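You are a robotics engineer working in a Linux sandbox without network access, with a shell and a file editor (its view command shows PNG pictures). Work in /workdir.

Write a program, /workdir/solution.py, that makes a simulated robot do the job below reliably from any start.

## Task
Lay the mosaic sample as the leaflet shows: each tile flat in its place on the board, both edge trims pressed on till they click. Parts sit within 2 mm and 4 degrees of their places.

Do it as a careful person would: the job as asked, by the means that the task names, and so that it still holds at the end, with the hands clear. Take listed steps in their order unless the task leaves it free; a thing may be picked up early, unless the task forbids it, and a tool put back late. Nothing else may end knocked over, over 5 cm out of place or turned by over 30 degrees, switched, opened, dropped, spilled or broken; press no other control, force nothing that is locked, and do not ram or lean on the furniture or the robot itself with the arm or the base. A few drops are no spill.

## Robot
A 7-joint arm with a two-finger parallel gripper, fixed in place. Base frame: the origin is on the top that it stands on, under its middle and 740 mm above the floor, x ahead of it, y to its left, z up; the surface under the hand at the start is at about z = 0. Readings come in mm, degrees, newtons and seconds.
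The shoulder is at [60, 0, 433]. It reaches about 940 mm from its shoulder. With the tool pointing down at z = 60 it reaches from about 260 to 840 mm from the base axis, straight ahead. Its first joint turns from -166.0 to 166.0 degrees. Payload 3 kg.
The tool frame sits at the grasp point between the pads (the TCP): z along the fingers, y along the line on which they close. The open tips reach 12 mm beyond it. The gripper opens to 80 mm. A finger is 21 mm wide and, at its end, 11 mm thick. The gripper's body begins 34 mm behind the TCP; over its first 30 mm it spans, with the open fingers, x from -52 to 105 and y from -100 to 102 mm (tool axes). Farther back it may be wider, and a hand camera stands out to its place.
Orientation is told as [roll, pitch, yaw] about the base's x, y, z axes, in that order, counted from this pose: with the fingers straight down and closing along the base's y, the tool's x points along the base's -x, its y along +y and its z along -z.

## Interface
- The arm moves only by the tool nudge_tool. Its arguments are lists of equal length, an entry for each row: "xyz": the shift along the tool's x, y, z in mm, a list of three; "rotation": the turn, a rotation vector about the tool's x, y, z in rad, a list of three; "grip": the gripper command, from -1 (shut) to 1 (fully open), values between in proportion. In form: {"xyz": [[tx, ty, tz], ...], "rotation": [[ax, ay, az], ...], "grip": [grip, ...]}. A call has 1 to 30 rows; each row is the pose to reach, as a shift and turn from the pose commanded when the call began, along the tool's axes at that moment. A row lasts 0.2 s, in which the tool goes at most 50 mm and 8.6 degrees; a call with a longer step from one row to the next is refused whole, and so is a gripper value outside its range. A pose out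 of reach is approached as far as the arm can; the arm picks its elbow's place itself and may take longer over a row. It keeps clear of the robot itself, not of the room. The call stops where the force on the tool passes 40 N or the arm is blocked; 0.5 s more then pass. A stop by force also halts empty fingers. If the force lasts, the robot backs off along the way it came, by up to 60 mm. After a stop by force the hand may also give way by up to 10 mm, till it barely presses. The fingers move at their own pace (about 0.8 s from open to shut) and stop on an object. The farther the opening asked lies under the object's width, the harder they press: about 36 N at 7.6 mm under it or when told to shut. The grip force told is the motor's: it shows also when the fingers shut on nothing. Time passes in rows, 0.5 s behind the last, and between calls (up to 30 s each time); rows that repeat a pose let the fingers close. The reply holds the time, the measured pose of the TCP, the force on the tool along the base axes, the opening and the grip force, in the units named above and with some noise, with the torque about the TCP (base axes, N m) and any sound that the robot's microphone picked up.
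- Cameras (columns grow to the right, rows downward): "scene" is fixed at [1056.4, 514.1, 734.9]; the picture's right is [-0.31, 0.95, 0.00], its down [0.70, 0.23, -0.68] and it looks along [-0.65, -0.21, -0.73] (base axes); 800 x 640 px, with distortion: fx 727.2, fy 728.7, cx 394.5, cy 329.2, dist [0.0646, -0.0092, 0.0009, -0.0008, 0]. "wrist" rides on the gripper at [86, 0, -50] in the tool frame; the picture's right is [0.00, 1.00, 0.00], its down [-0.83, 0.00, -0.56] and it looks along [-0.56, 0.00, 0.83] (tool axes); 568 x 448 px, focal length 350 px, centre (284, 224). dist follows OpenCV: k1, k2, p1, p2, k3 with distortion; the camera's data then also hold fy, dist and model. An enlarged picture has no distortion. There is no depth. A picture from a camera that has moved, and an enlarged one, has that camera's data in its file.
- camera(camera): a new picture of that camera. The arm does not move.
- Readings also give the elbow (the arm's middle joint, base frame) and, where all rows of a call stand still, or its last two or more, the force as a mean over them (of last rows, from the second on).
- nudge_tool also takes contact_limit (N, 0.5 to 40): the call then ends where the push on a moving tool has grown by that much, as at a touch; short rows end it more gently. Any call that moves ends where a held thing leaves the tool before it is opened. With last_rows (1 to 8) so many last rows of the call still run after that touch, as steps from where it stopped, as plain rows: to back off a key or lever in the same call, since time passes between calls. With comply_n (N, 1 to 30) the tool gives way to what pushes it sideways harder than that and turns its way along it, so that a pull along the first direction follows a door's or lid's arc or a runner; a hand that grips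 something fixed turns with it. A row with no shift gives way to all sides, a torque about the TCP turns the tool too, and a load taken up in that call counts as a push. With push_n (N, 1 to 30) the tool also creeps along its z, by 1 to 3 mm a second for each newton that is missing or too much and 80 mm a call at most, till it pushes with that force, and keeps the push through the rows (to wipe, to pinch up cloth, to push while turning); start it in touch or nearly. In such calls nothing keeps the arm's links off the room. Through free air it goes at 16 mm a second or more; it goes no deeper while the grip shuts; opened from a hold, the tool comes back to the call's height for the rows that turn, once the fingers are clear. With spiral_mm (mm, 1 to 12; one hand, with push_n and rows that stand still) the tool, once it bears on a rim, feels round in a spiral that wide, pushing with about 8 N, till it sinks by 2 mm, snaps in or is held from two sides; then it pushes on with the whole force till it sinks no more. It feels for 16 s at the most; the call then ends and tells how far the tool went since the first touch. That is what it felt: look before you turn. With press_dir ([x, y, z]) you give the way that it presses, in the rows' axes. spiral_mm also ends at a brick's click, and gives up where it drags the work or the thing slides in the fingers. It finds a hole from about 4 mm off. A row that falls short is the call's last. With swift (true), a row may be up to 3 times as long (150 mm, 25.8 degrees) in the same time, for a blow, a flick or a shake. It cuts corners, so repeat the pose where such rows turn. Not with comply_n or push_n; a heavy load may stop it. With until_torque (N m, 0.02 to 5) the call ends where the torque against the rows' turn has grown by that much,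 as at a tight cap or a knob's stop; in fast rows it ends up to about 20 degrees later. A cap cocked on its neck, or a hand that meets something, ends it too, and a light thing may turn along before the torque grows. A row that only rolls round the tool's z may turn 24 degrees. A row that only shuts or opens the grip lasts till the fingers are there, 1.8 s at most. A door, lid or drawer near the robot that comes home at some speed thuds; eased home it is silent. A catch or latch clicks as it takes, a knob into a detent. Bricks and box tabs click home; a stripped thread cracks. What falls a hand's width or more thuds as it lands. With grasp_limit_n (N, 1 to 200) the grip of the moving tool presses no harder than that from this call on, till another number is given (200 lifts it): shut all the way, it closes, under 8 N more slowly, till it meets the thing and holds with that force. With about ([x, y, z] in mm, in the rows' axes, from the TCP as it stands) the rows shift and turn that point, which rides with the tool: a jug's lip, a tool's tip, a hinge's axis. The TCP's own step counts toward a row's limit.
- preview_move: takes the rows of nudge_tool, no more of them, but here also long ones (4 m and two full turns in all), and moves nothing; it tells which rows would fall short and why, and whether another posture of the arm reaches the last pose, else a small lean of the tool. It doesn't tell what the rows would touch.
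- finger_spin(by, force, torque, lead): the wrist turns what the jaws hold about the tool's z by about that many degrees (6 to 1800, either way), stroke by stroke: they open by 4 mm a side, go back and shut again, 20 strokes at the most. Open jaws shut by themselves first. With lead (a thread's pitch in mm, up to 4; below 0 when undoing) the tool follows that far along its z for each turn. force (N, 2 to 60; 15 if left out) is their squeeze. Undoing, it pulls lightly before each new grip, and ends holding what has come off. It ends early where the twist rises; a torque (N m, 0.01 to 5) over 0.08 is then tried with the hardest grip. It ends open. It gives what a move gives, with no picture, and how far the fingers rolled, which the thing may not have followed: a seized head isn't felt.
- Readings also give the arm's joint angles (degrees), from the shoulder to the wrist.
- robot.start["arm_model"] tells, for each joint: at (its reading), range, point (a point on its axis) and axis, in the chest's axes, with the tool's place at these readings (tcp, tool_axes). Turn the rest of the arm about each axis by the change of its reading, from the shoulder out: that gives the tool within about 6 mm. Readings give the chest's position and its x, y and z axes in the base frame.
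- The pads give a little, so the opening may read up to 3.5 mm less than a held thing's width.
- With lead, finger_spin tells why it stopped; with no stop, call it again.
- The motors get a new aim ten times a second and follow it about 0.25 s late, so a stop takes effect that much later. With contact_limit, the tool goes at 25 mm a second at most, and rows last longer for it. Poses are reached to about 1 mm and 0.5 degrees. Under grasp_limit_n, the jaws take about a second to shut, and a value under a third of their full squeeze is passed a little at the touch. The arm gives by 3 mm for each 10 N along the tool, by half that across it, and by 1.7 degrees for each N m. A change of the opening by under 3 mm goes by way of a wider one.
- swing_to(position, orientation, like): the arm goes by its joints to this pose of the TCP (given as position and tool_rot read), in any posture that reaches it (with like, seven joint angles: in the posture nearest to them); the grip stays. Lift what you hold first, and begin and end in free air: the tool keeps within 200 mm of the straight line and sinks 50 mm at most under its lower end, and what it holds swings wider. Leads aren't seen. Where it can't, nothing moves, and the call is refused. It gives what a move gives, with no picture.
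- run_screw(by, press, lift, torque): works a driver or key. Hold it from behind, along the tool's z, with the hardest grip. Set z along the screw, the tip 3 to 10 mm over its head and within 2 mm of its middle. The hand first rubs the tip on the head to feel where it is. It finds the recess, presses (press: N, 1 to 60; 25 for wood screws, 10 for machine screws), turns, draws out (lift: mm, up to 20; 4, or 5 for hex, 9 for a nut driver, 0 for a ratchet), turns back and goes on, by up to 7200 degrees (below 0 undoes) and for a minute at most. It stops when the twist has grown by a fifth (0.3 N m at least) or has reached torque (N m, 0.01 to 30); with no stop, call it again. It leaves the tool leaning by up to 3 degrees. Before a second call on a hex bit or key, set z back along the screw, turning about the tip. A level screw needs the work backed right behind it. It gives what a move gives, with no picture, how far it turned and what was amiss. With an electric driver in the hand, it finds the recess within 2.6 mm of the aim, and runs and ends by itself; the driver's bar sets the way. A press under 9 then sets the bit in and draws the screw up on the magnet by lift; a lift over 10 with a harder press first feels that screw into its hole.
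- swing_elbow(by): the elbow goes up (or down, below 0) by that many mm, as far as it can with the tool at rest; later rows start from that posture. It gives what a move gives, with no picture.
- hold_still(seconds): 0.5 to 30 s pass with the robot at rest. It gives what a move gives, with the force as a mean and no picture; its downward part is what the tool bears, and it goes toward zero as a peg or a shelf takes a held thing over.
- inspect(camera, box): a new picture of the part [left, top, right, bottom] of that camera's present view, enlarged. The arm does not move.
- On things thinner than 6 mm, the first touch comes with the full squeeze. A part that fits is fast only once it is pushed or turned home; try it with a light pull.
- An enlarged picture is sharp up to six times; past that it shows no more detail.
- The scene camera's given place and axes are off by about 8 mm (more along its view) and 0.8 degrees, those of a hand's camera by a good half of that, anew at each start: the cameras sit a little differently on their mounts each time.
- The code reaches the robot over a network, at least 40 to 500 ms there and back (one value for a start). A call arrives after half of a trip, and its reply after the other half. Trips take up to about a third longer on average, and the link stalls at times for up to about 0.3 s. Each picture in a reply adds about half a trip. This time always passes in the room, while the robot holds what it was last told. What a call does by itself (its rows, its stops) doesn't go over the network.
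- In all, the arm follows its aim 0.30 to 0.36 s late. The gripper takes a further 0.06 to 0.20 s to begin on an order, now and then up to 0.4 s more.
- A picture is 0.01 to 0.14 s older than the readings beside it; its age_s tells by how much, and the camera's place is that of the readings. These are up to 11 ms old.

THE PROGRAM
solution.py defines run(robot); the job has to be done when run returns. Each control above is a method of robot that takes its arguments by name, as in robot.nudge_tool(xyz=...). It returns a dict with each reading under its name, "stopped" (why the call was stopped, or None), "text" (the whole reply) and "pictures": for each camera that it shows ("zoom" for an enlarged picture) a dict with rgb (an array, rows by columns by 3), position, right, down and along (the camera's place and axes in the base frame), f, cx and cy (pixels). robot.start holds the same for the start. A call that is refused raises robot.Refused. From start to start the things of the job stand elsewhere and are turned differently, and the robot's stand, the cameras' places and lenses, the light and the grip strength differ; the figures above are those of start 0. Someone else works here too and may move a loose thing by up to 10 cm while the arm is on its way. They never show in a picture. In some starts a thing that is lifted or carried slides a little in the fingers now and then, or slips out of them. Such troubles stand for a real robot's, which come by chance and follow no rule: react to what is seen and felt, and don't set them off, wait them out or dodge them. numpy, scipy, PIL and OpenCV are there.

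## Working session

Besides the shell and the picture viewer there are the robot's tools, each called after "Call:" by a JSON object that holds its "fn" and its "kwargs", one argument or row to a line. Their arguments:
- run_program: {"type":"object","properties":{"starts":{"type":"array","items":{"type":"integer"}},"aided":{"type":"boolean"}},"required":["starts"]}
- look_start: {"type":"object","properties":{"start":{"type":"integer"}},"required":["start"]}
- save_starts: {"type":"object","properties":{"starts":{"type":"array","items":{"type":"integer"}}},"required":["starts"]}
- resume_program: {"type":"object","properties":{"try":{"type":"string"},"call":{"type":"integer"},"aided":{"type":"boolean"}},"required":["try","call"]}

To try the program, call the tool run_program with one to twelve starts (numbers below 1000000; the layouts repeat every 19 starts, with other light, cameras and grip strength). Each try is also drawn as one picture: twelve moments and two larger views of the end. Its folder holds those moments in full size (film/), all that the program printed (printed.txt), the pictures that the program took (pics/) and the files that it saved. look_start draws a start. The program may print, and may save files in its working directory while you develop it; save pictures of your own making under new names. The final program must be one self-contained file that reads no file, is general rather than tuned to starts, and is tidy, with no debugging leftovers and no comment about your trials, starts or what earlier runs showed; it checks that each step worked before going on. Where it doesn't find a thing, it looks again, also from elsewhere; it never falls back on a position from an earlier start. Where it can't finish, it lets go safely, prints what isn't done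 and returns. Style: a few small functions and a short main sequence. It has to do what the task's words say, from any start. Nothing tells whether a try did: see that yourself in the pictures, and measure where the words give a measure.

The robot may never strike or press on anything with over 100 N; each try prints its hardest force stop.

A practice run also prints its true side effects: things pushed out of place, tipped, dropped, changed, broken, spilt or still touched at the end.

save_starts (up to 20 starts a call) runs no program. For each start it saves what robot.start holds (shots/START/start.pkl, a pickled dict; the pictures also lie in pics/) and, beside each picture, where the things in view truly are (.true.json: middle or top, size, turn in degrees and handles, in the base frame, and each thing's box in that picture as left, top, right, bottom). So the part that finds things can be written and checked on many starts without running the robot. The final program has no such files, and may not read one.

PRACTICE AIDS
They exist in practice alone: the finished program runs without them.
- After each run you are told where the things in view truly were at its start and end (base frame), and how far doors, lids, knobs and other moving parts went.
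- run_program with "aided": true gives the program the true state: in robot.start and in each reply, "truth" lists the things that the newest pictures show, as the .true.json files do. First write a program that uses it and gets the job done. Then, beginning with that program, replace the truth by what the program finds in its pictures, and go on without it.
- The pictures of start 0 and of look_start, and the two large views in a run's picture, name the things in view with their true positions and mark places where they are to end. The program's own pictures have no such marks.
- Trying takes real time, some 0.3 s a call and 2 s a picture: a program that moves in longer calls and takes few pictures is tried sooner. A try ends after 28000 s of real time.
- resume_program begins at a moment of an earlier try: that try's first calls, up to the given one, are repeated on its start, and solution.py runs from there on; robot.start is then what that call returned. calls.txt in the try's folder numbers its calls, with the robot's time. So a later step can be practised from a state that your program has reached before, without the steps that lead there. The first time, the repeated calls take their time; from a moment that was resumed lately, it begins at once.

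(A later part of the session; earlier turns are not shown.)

View /workdir/v/m0.png

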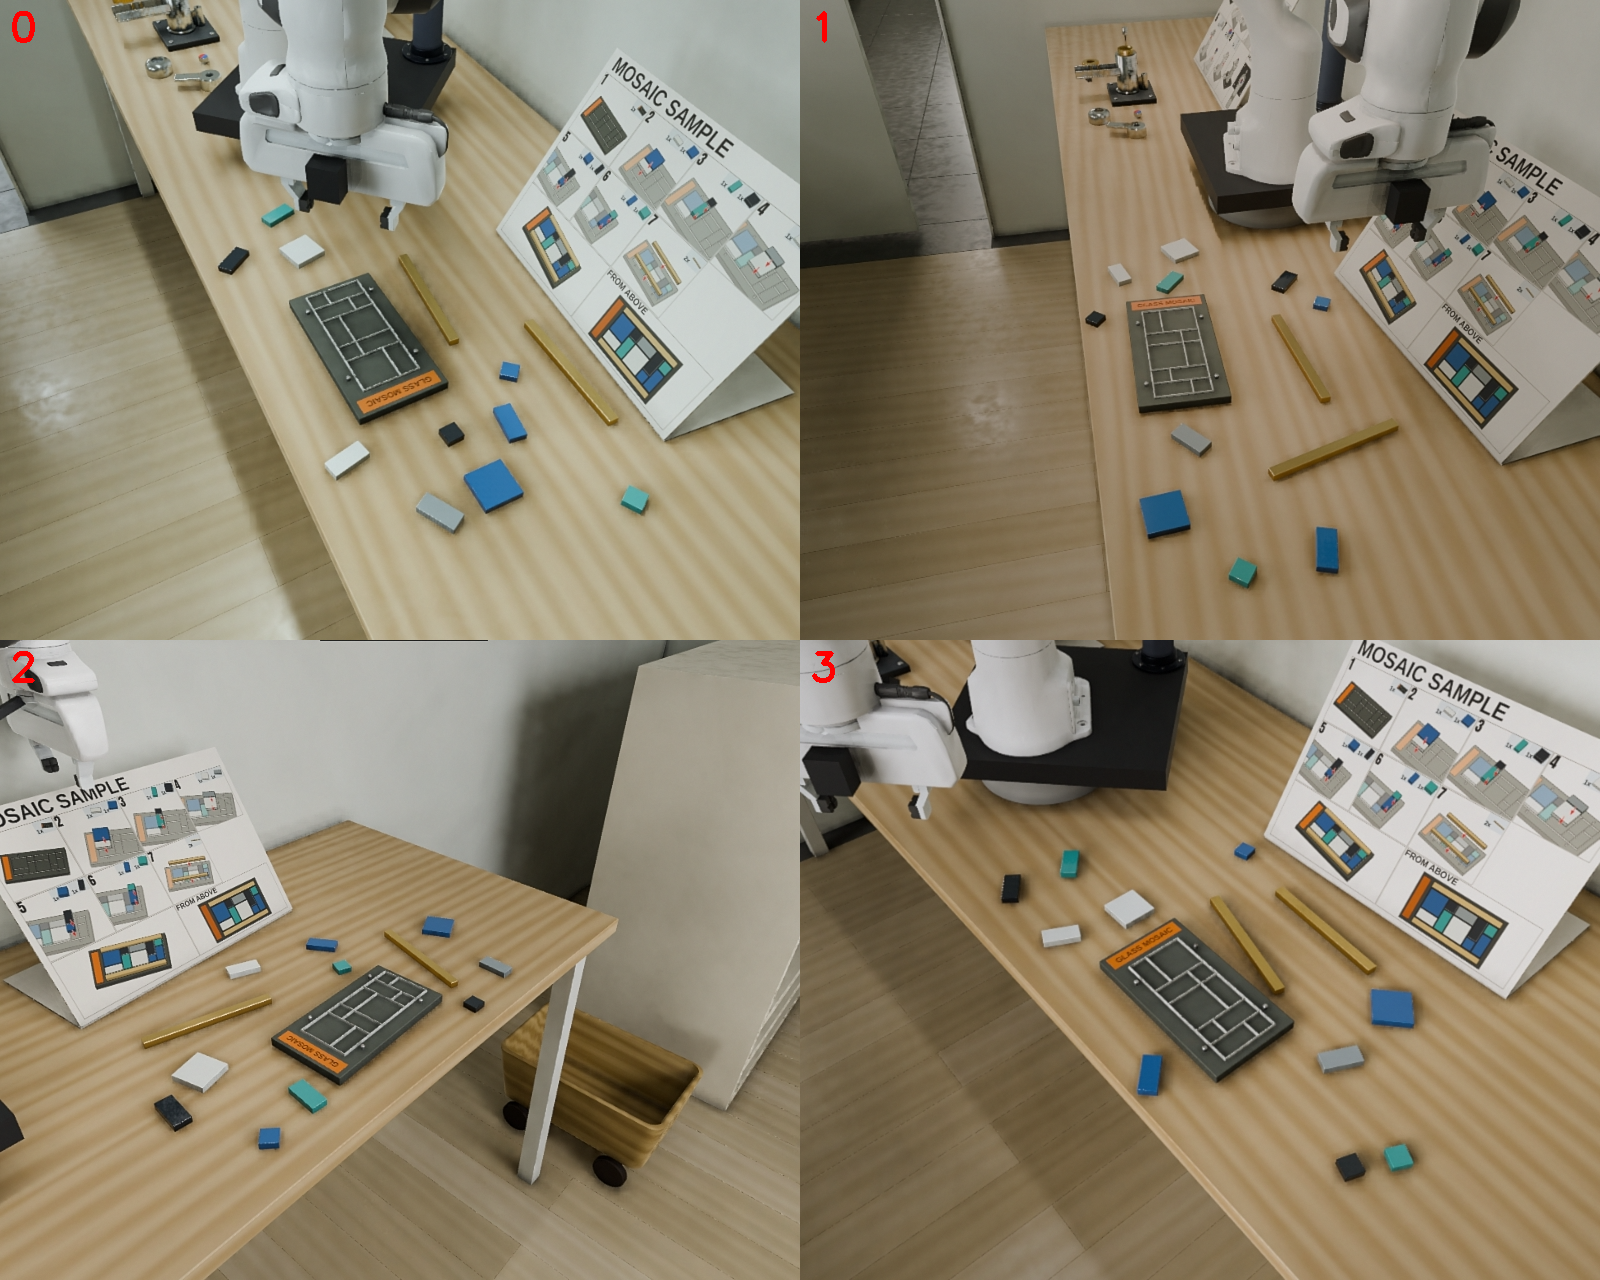

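View /workdir/v/m1.png

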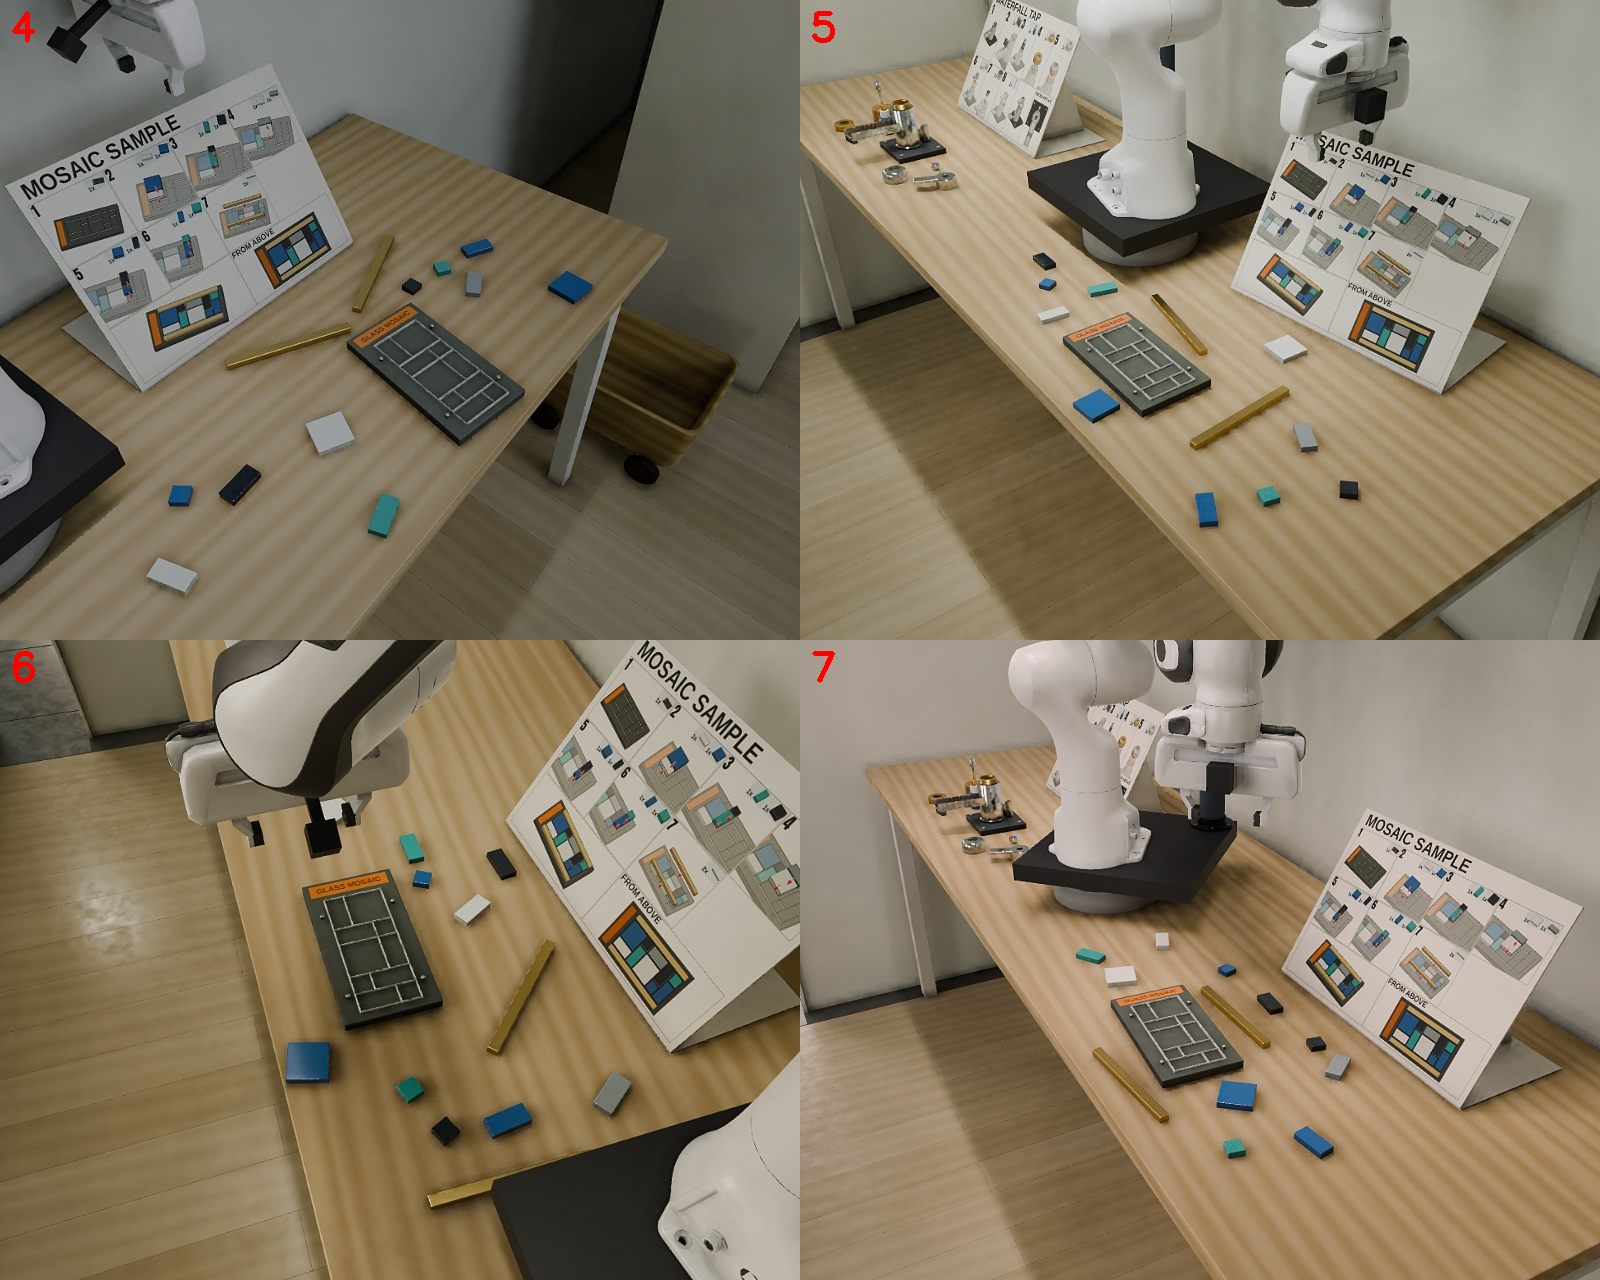

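View /workdir/v/m2.png

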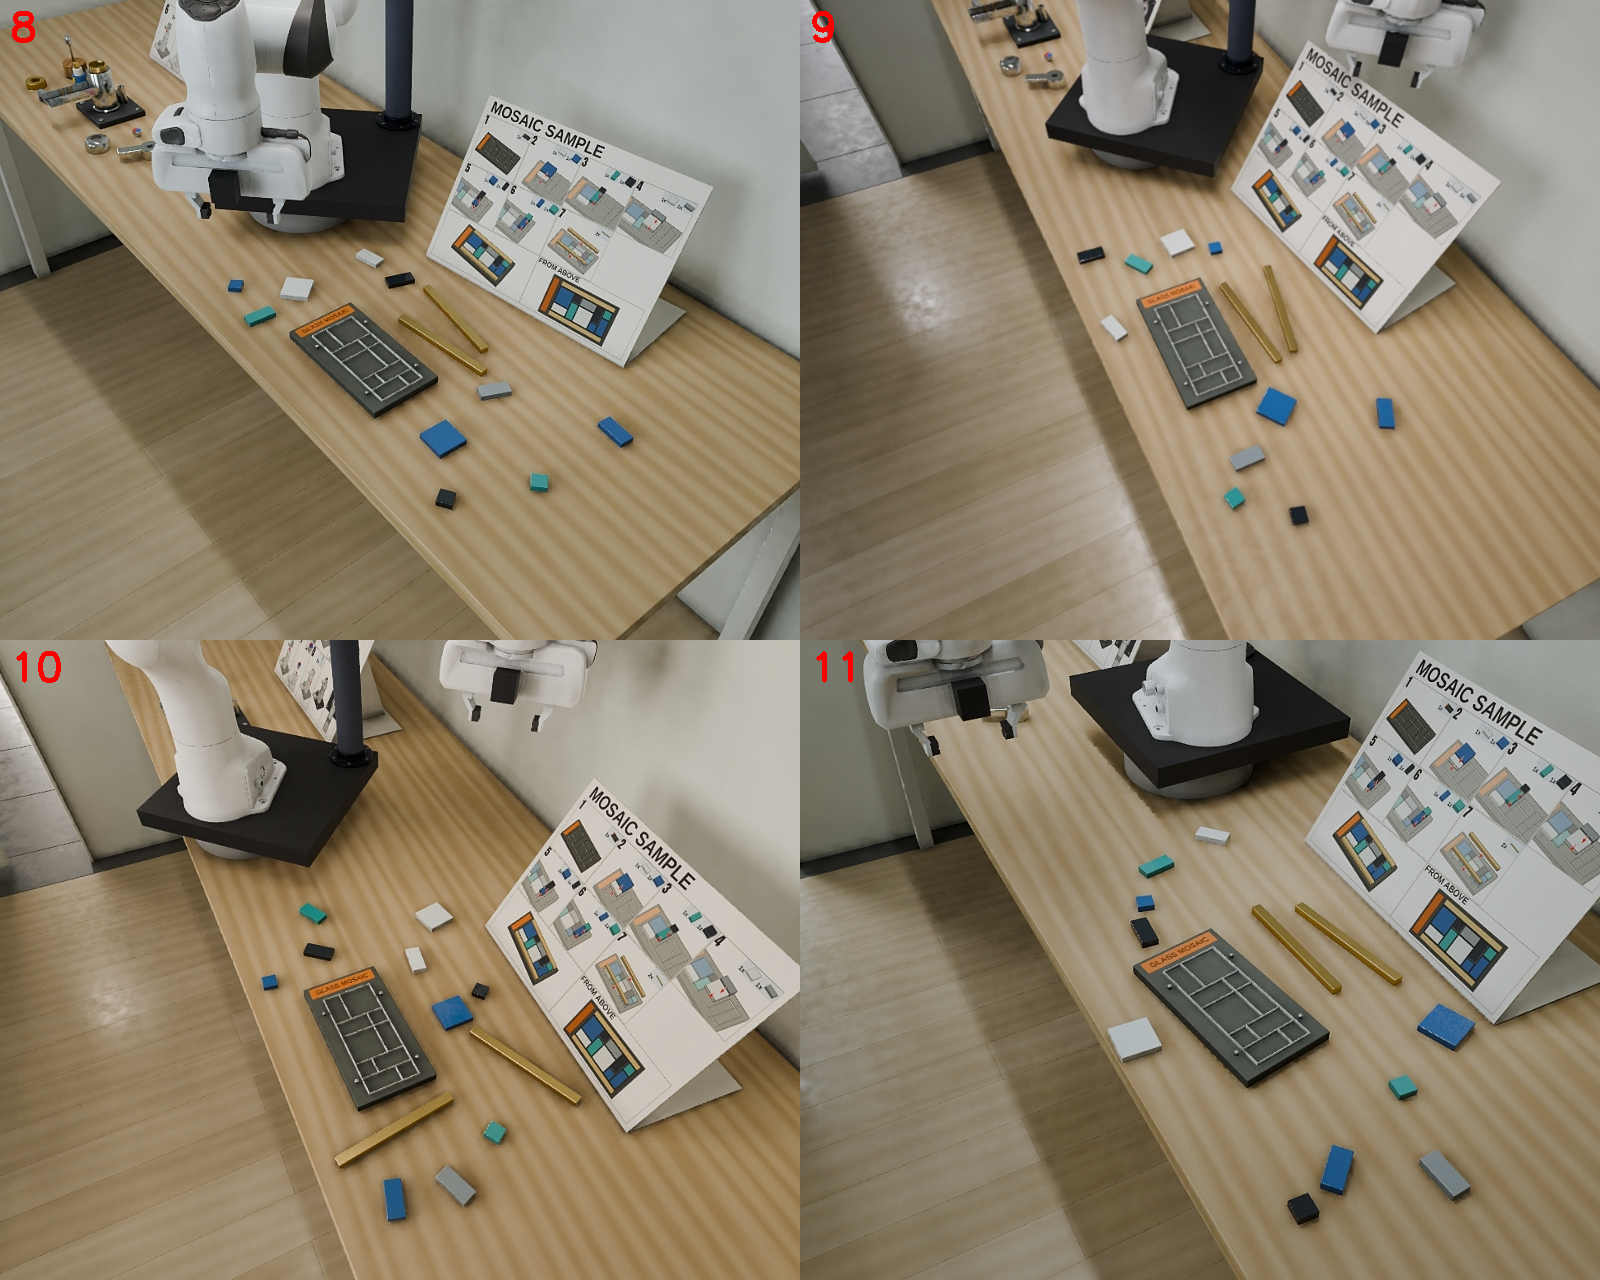

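View /workdir/v/m3.png

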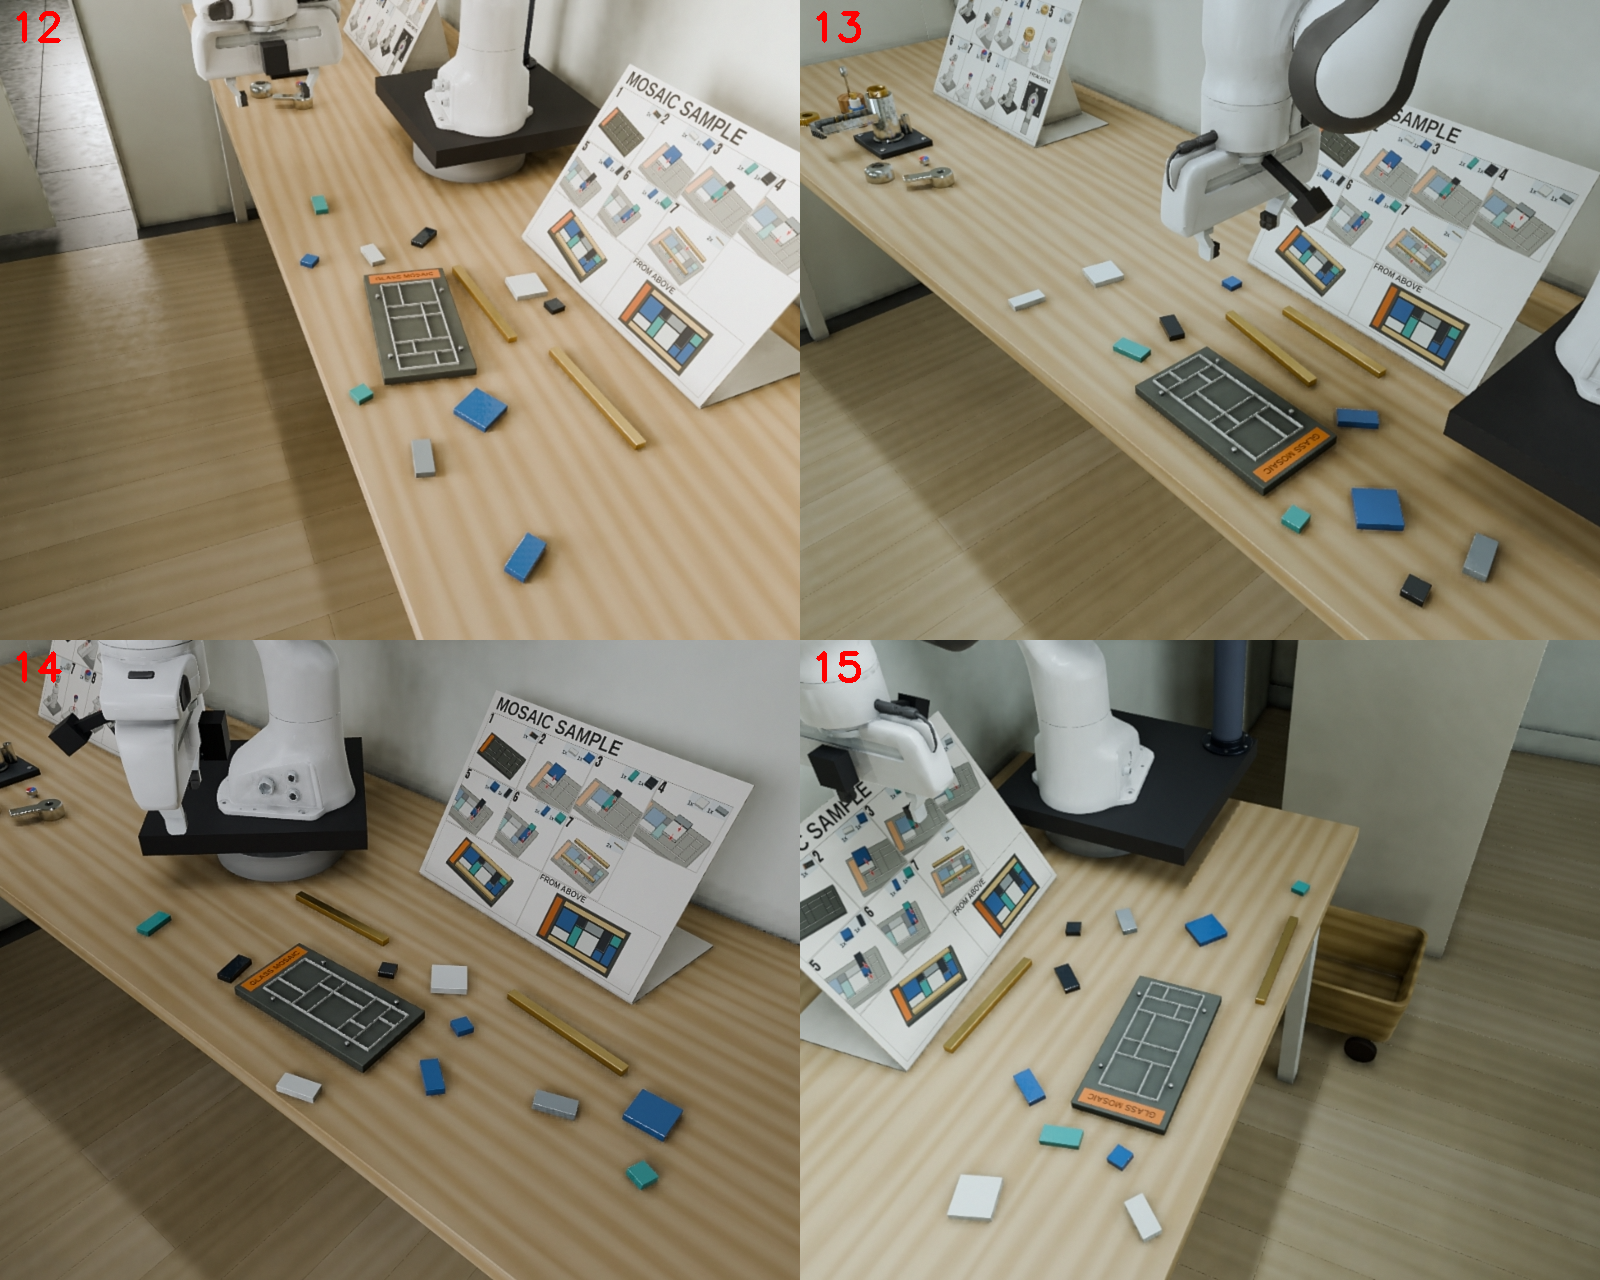

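View /workdir/v/m4.png

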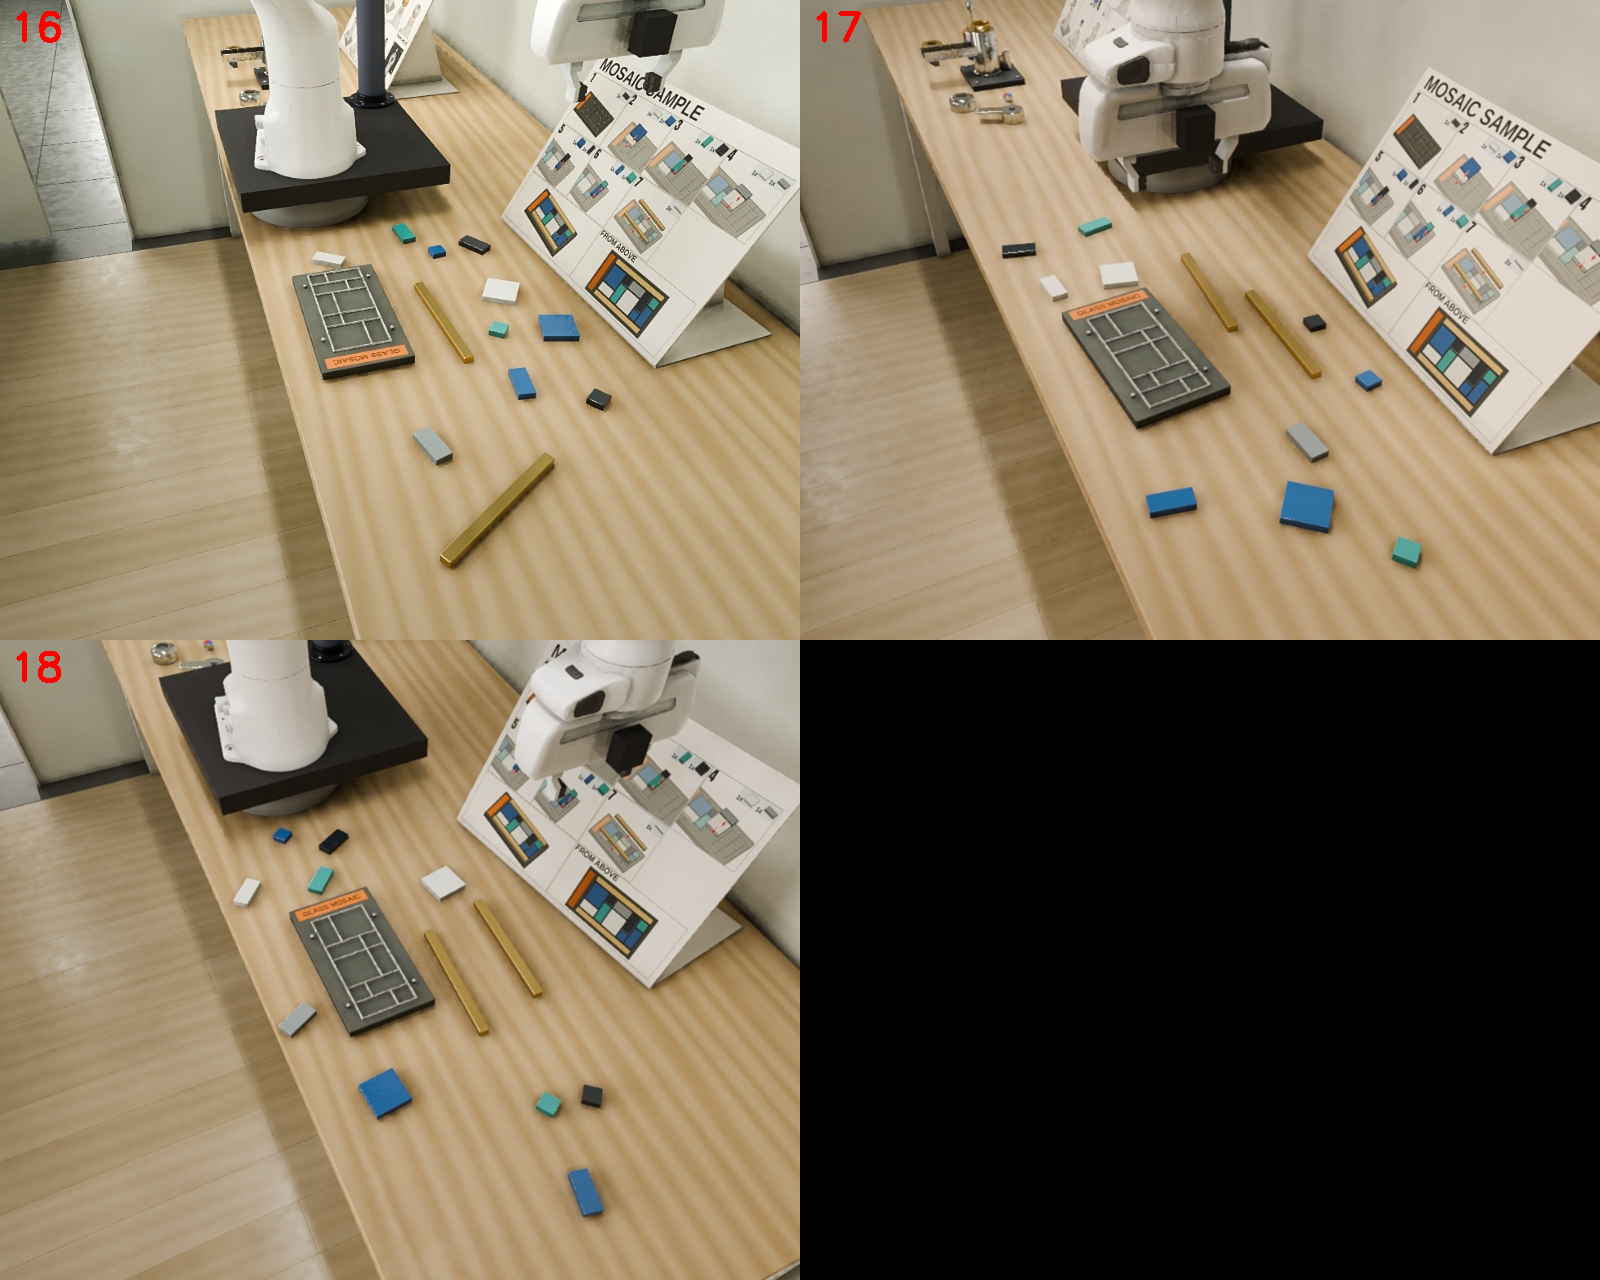

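```bash
cd /workdir; cat > solution.py <<'EOF'
import numpy as np, json
from scipy.spatial.transform import Rotation as Rot
R0=np.diag([-1.,1,-1])
def pose(r): return np.array(r['position']), Rot.from_euler('xyz',r['tool_rot'],degrees=True).as_matrix()@R0
def run(robot):
    print([m for m in dir(robot) if not m.startswith('_')])
    print(robot.start['truth'])
    r=robot.inspect(camera='scene',box=[460,0,800,370])
    print(r['text']); print({k:v for k,v in r['pictures']['zoom'].items() if k!='rgb'}, r['pictures'].keys(), r['pictures']['zoom']['rgb'].shape)
    for b in ([520,20,680,150],[630,70,800,220],[490,90,620,200],[590,150,720,270],[580,200,730,330],[290,270,500,450]):
        r=robot.inspect(camera='scene',box=b)
    def go(p,yaw,pitch=0,grip=1):
        nonlocal r
        p0,Ra=pose(r)
        Rb=Rot.from_euler('ZY',[yaw,pitch],degrees=True).as_matrix()@R0
        d=Ra.T@(np.array(p)-p0); w=Rot.from_matrix(Ra.T@Rb).as_rotvec()
        n=int(max(np.linalg.norm(d)/40,np.degrees(np.linalg.norm(w))/8))+1
        r=robot.nudge_tool(xyz=[(d*(i+1)/n).tolist() for i in range(n)],rotation=[(w*(i+1)/n).tolist() for i in range(n)],grip=[grip]*n)
        print(r['text'], r['pictures'].keys())
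    r=robot.hold_still(seconds=0.5)
    go([470,200,280],45)
    go([430,240,120],45)
    r=robot.camera(camera='wrist')
    print(r['text'])
    robot.inspect(camera='wrist',box=[142,112,426,336])
    robot.inspect(camera='wrist',box=[0,0,568,448])
    r=robot.hold_still(seconds=0.5)
    go([476,285,80],135)
    robot.inspect(camera='wrist',box=[0,0,568,448])
    robot.inspect(camera='wrist',box=[0,50,284,274])
    robot.inspect(camera='wrist',box=[284,50,568,274])
EOF
```

```text
(no output)
```

Call:
{"fn": "run_program", "kwargs": {
  "starts": [3],
  "aided": true
}}

```text
start 3: the program ran to its end; ended at 11 s after 18 calls; force stops 0; side effects: none; picture: runs/003_start3/film.png
truly, at the start (base frame, mm): sample board middle [476.0, 285.0, 11.0], turned 45.0 degrees; large mosaic tile middle [474.0, 528.0, 5.0], turned -2.0 degrees; long mosaic tile middle [389.0, 102.0, 5.0], turned -72.0 degrees; small mosaic tile middle [691.0, 468.0, 5.0], turned 25.0 degrees; long mosaic tile middle [246.0, 86.0, 5.0], turned -175.0 degrees; long mosaic tile middle [555.0, 463.0, 5.0], turned 109.0 degrees; large mosaic tile middle [331.0, 184.0, 5.0], turned 45.0 degrees; long mosaic tile middle [305.0, 14.0, 5.0], turned -172.0 degrees; small mosaic tile middle [196.0, 336.0, 5.0], turned 58.0 degrees; small mosaic tile middle [675.0, 519.0, 5.0], turned 108.0 degrees; long mosaic tile middle [596.0, 246.0, 5.0], turned 180.0 degrees; edge trim middle [381.0, 345.0, 6.0], turned 31.0 degrees; edge trim middle [346.0, 447.0, 6.0], turned 41.0 degrees
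truly, at the end (base frame, mm): sample board middle [476.0, 285.0, 11.0], turned 45.0 degrees; large mosaic tile middle [474.0, 528.0, 5.0], turned -2.0 degrees; long mosaic tile middle [389.0, 102.0, 5.0], turned -72.0 degrees; small mosaic tile middle [691.0, 468.0, 5.0], turned 25.0 degrees; long mosaic tile middle [246.0, 86.0, 5.0], turned -175.0 degrees; long mosaic tile middle [555.0, 463.0, 5.0], turned 109.0 degrees; large mosaic tile middle [331.0, 184.0, 5.0], turned 45.0 degrees; long mosaic tile middle [305.0, 14.0, 5.0], turned -172.0 degrees; small mosaic tile middle [196.0, 336.0, 5.0], turned 58.0 degrees; small mosaic tile middle [675.0, 519.0, 5.0], turned 108.0 degrees; long mosaic tile middle [596.0, 246.0, 5.0], turned 180.0 degrees; edge trim middle [381.0, 345.0, 6.0], turned 31.0 degrees; edge trim middle [346.0, 447.0, 6.0], turned 41.0 degrees; leaflet middle [231.0, 581.0, 133.0], turned 47.0 degrees
 [49.0, 49.0, 10.0], 'yaw': 45.0, 'tilt': 0, 'foot_top_z': [0.0, 10.0]}, {'name': 'long mosaic tile', 'centre': [305.0, 14.0, 5.0], 'size': [49.0, 23.0, 10.0], 'yaw': -172.0, 'tilt': 0, 'foot_top_z': [0.0, 10.0]}, {'name': 'small mosaic tile', 'centre': [196.0, 336.0, 5.0], 'size': [23.0, 23.0, 10.0], 'yaw': 58.0, 'tilt': 0, 'foot_top_z': [0.0, 10.0]}, {'name': 'small mosaic tile', 'centre': [675.0, 519.0, 5.0], 'size': [23.0, 23.0, 10.0], 'yaw': 108.0, 'tilt': 0, 'foot_top_z': [0.0, 10.0]}, {'name': 'long mosaic tile', 'centre': [596.0, 246.0, 5.0], 'size': [49.0, 23.0, 10.0], 'yaw': 180.0, 'tilt': 0, 'foot_top_z': [0.0, 10.0]}, {'name': 'edge trim', 'centre': [381.0, 345.0, 6.0], 'size': [184.0, 14.0, 11.0], 'yaw': 31.0, 'tilt': 0, 'foot_top_z': [0.0, 11.0]}, {'name': 'edge trim', 'centre': [346.0, 447.0, 6.0], 'size': [184.0, 14.0, 11.0], 'yaw':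 41.0, 'tilt': 0, 'foot_top_z': [0.0, 11.0]}]
1.75 times; it has an f, cx and cy of its own
{'position': array([1087.3,  340.8,  763.9]), 'right': array([-0.0893,  0.996 ,  0.    ]), 'down': array([ 0.7487,  0.0672, -0.6595]), 'along': array([-0.6568, -0.0589, -0.7517]), 'f': 1373.8, 'cx': 85.3, 'cy': 568.7, 'age_s': 0.054} dict_keys(['zoom']) (640, 800, 3)
t: 4.0
position: [467.3, 201.3, 281.5]
tool_rot: [-0.2, 0.0, 45.0]
contact_force: [0.0, 0.7, 0.8]
moment: [-0.01, 0.02, 0.0]
gripper_width: 80.0
grip_force: 0.0
joint angles: [31.9, -1.5, -5.6, 145.6, -0.6, 35.8, -18.3]
elbow: [125.2, 32.1, 751.9]
joints allow a turn about the tool's z of: [130.0, -190.0]
chest position: [-0.0, 0.1, 433.1]
chest axes: [[1.0, 0.0001, 0.0], [-0.0001, 1.0, 0.0], [0.0, 0.0, 1.0]] dict_keys([])
t: 5.7
position: [430.6, 238.6, 118.9]
tool_rot: [0.2, -0.2, 44.8]
contact_force: [0.0, -0.2, -0.1]
moment: [-0.04, -0.04, -0.01]
gripper_width: 80.0
grip_force: 0.0
joint angles: [35.8, 23.8, -2.0, 145.9, 5.8, 10.2, -16.5]
elbow: [226.1, 117.4, 688.8]
joints allow a turn about the tool's z of: [180.0, -240.0]
chest position: [-0.0, 0.1, 433.1]
chest axes: [[1.0, 0.0, 0.0], [0.0, 1.0, 0.0], [0.0, 0.0, 1.0]] dict_keys([])
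taken
t: 10.3
position: [477.5, 285.6, 79.8]
tool_rot: [0.3, 0.1, 135.1]
contact_force: [0.1, 0.2, -0.1]
moment: [0.0, 0.02, -0.04]
gripper_width: 80.0
grip_force: 0.1
joint angles: [18.8, 36.7, 11.6, 130.0, -26.8, 15.8, -81.1]
elbow: [293.3, 98.4, 636.5]
joints allow a turn about the tool's z of: [260.0, -150.0]
chest position: [-0.0, 0.1, 433.1]
chest axes: [[1.0, 0.0, 0.0], [0.0, 1.0, 0.0], [0.0, 0.0, 1.0]] dict_keys([])
```

```bash
cd /workdir; ls runs/003_start3 runs/003_start3/pics; cat runs/003_start3/calls.txt | cut -c1-200; head -c 600 runs/003_start3/printed.txt; python3 -c "
import cv2,glob,numpy as np
f=sorted(glob.glob('runs/003_start3/pics/*zoom*.png'));print(f)
I=[cv2.imread(x) for x in f]
cv2.imwrite('v/a.png',np.vstack([np.hstack(I[1:3]),np.hstack(I[3:5])]))
cv2.imwrite('v/b.png',np.hstack(I[5:7]))
"
```

```text
runs/003_start3:
calls.txt
film
film.png
pics
printed.txt
solution.py

runs/003_start3/pics:
000_scene.json
000_scene.png
000_wrist.json
000_wrist.png
001_zoom.json
001_zoom.png
002_zoom.json
002_zoom.png
003_zoom.json
003_zoom.png
004_zoom.json
004_zoom.png
005_zoom.json
005_zoom.png
006_zoom.json
006_zoom.png
007_zoom.json
007_zoom.png
012_wrist.json
012_wrist.png
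013_zoom.json
013_zoom.png
014_zoom.json
014_zoom.png
017_zoom.json
017_zoom.png
018_zoom.json
018_zoom.png
019_zoom.json
019_zoom.png
1 0.1 s inspect
2 0.2 s inspect
3 0.4 s inspect
4 0.5 s inspect
5 0.6 s inspect
6 0.8 s inspect
7 0.9 s inspect
8 2.0 s hold_still
9 4.0 s nudge_tool
10 5.7 s nudge_tool
11 5.8 s camera
12 5.9 s inspect
13 6.0 s inspect
14 7.2 s hold_still
15 10.3 s nudge_tool
16 10.4 s inspect
17 10.5 s inspect
18 10.6 s inspect
['Refused', 'start']
[{'name': 'sample board', 'centre': [476.0, 285.0, 11.0], 'size': [228.0, 124.0, 22.0], 'yaw': 45.0, 'tilt': 0, 'foot_top_z': [0.0, 22.0]}, {'name': 'large mosaic tile', 'centre': [474.0, 528.0, 5.0], 'size': [49.0, 49.0, 10.0], 'yaw': -2.0, 'tilt': 0, 'foot_top_z': [0.0, 10.0]}, {'name': 'long mosaic tile', 'centre': [389.0, 102.0, 5.0], 'size': [49.0, 23.0, 10.0], 'yaw': -72.0, 'tilt': 0, 'foot_top_z': [0.0, 10.0]}, {'name': 'small mosaic tile', 'centre': [691.0, 468.0, 5.0], 'size': [23.0, 23.0, 10.0], 'yaw': 25.0, 'tilt': 0, 'foot_top_z': [0.0, 10.0]}, {'name': 'long m['runs/003_start3/pics/001_zoom.png', 'runs/003_start3/pics/002_zoom.png', 'runs/003_start3/pics/003_zoom.png', 'runs/003_start3/pics/004_zoom.png', 'runs/003_start3/pics/005_zoom.png', 'runs/003_start3/pics/006_zoom.png', 'runs/003_start3/pics/007_zoom.png', 'runs/003_start3/pics/013_zoom.png', 'runs/003_start3/pics/014_zoom.png', 'runs/003_start3/pics/017_zoom.png', 'runs/003_start3/pics/018_zoom.png', 'runs/003_start3/pics/019_zoom.png']
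```

View /workdir/v/a.png

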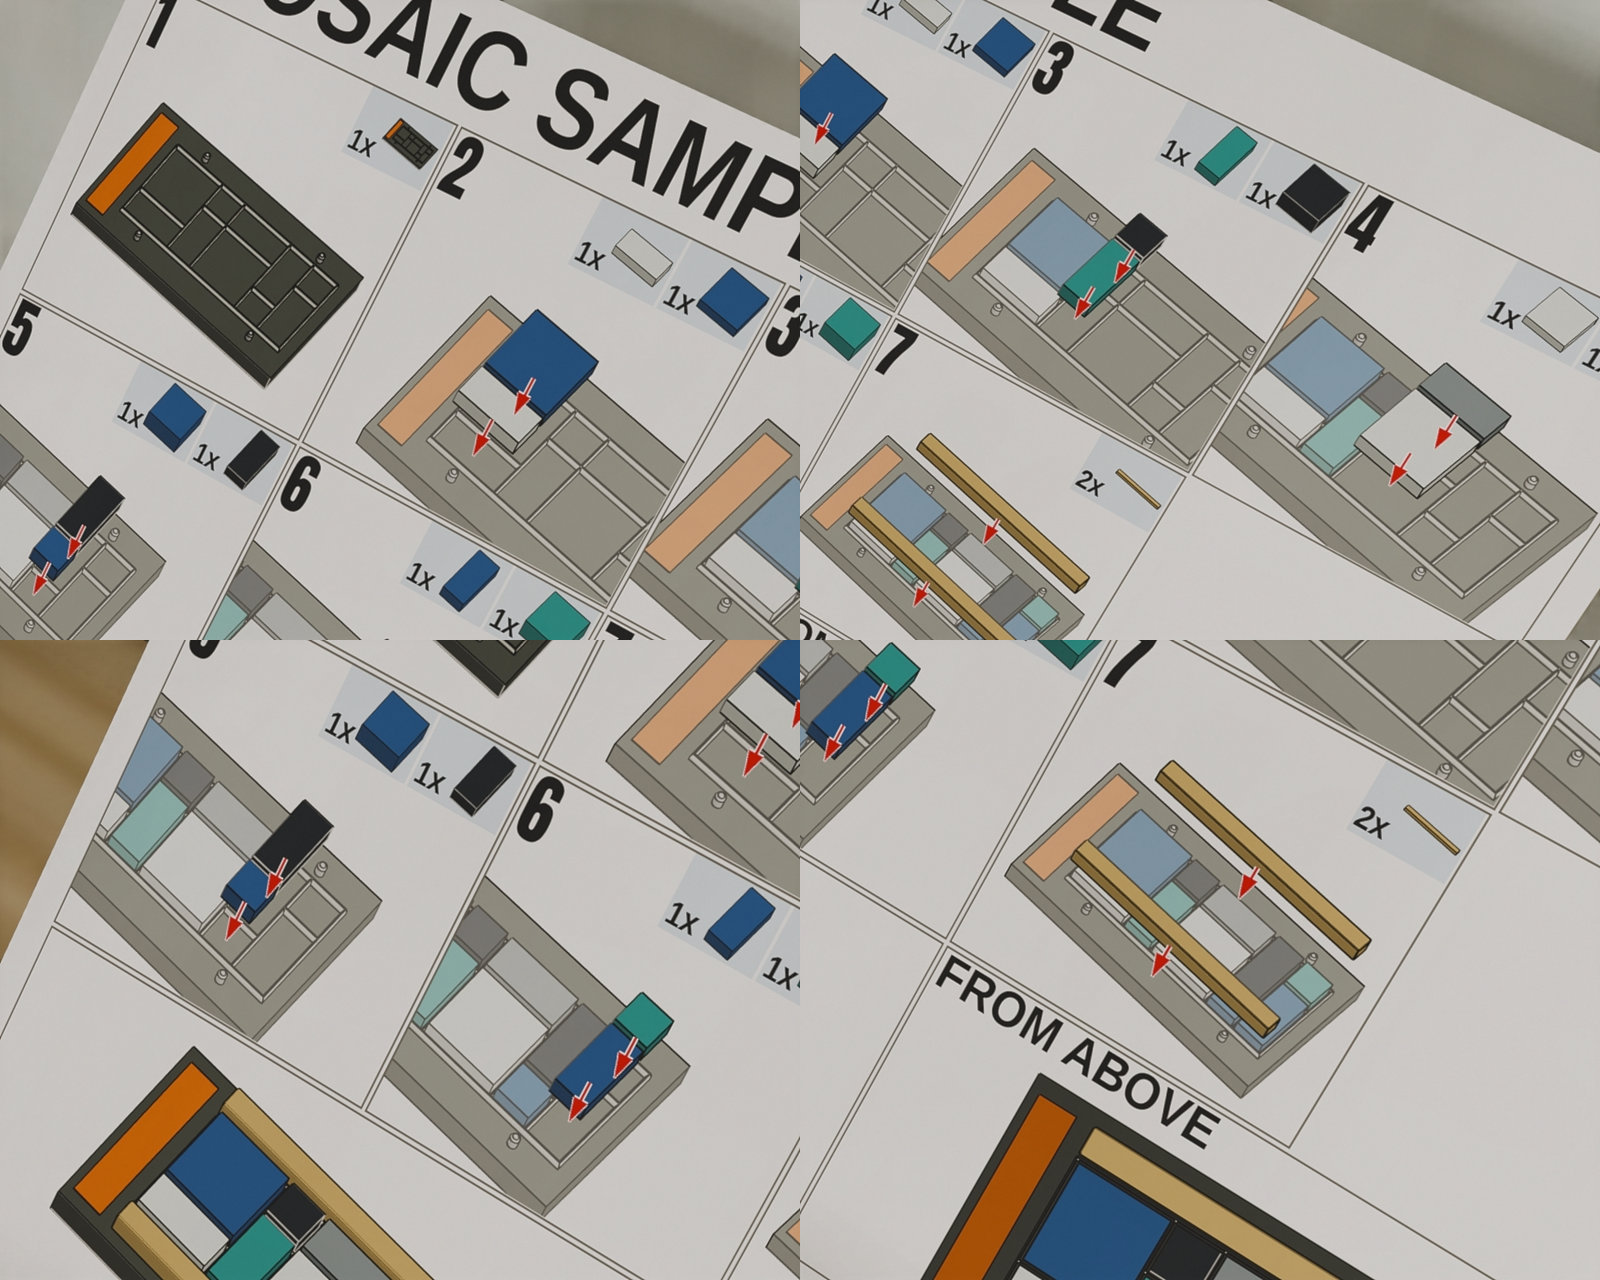

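View /workdir/v/b.png

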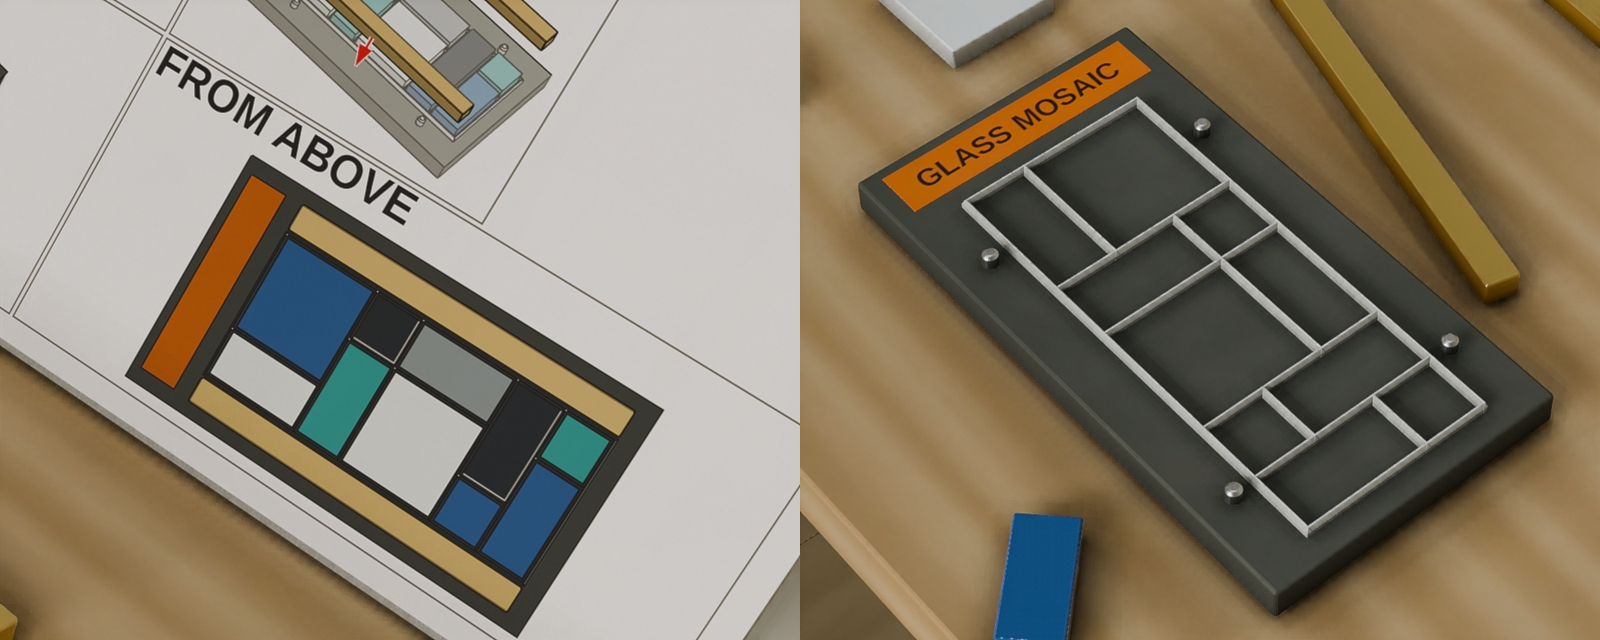

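```bash
cd /workdir; python3 -c "
import cv2,glob,numpy as np
f=sorted(glob.glob('runs/003_start3/pics/*zoom*.png'))
I=[cv2.imread(x) for x in f]
print([i.shape for i in I])
cv2.imwrite('v/a.png',np.vstack([np.hstack([I[8],I[7]]),np.hstack([I[9],I[10]])]))
"; cat runs/003_start3/pics/01[2-9]*.json
```

```text
[(640, 800, 3), (640, 800, 3), (640, 800, 3), (640, 800, 3), (640, 800, 3), (640, 800, 3), (640, 800, 3), (448, 568, 3), (448, 568, 3), (448, 568, 3), (448, 568, 3), (448, 568, 3)]
{"position": [369.3, 177.8, 168.8], "right": [-0.7037, 0.7105, 0.0054], "down": [0.5885, 0.5787, 0.5646], "along": [0.398, 0.4005, -0.8253], "f": 350.1, "cx": 284.0, "cy": 224.0, "age_s": 0.049}{"position": [369.3, 177.7, 168.8], "right": [-0.7037, 0.7105, 0.0055], "down": [0.5885, 0.5786, 0.5647], "along": [0.398, 0.4006, -0.8253], "f": 700.2, "cx": 284.0, "cy": 224.0, "age_s": 0.049}{"position": [369.3, 177.8, 168.8], "right": [-0.7036, 0.7106, 0.0056], "down": [0.5887, 0.5785, 0.5647], "along": [0.398, 0.4006, -0.8253], "f": 350.1, "cx": 284.0, "cy": 224.0, "age_s": 0.046}{"position": [538.7, 225.2, 130.5], "right": [-0.7071, -0.7071, 0.006], "down": [-0.5821, 0.5868, 0.5628], "along": [-0.4016, 0.3944, -0.8266], "f": 350.1, "cx": 284.0, "cy": 224.0, "age_s": 0.044}{"position": [538.7, 225.1, 130.4], "right": [-0.7077, -0.7065, 0.0058], "down": [-0.5816, 0.5872, 0.563], "along": [-0.4012, 0.395, -0.8265], "f": 700.2, "cx": 568.0, "cy": 348.0, "age_s": 0.031}{"position": [538.6, 225.1, 130.4], "right": [-0.7081, -0.7061, 0.0058], "down": [-0.5812, 0.5874, 0.5631], "along": [-0.4011, 0.3953, -0.8264], "f": 700.2, "cx": 0.0, "cy": 348.0, "age_s": 0.051}
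```

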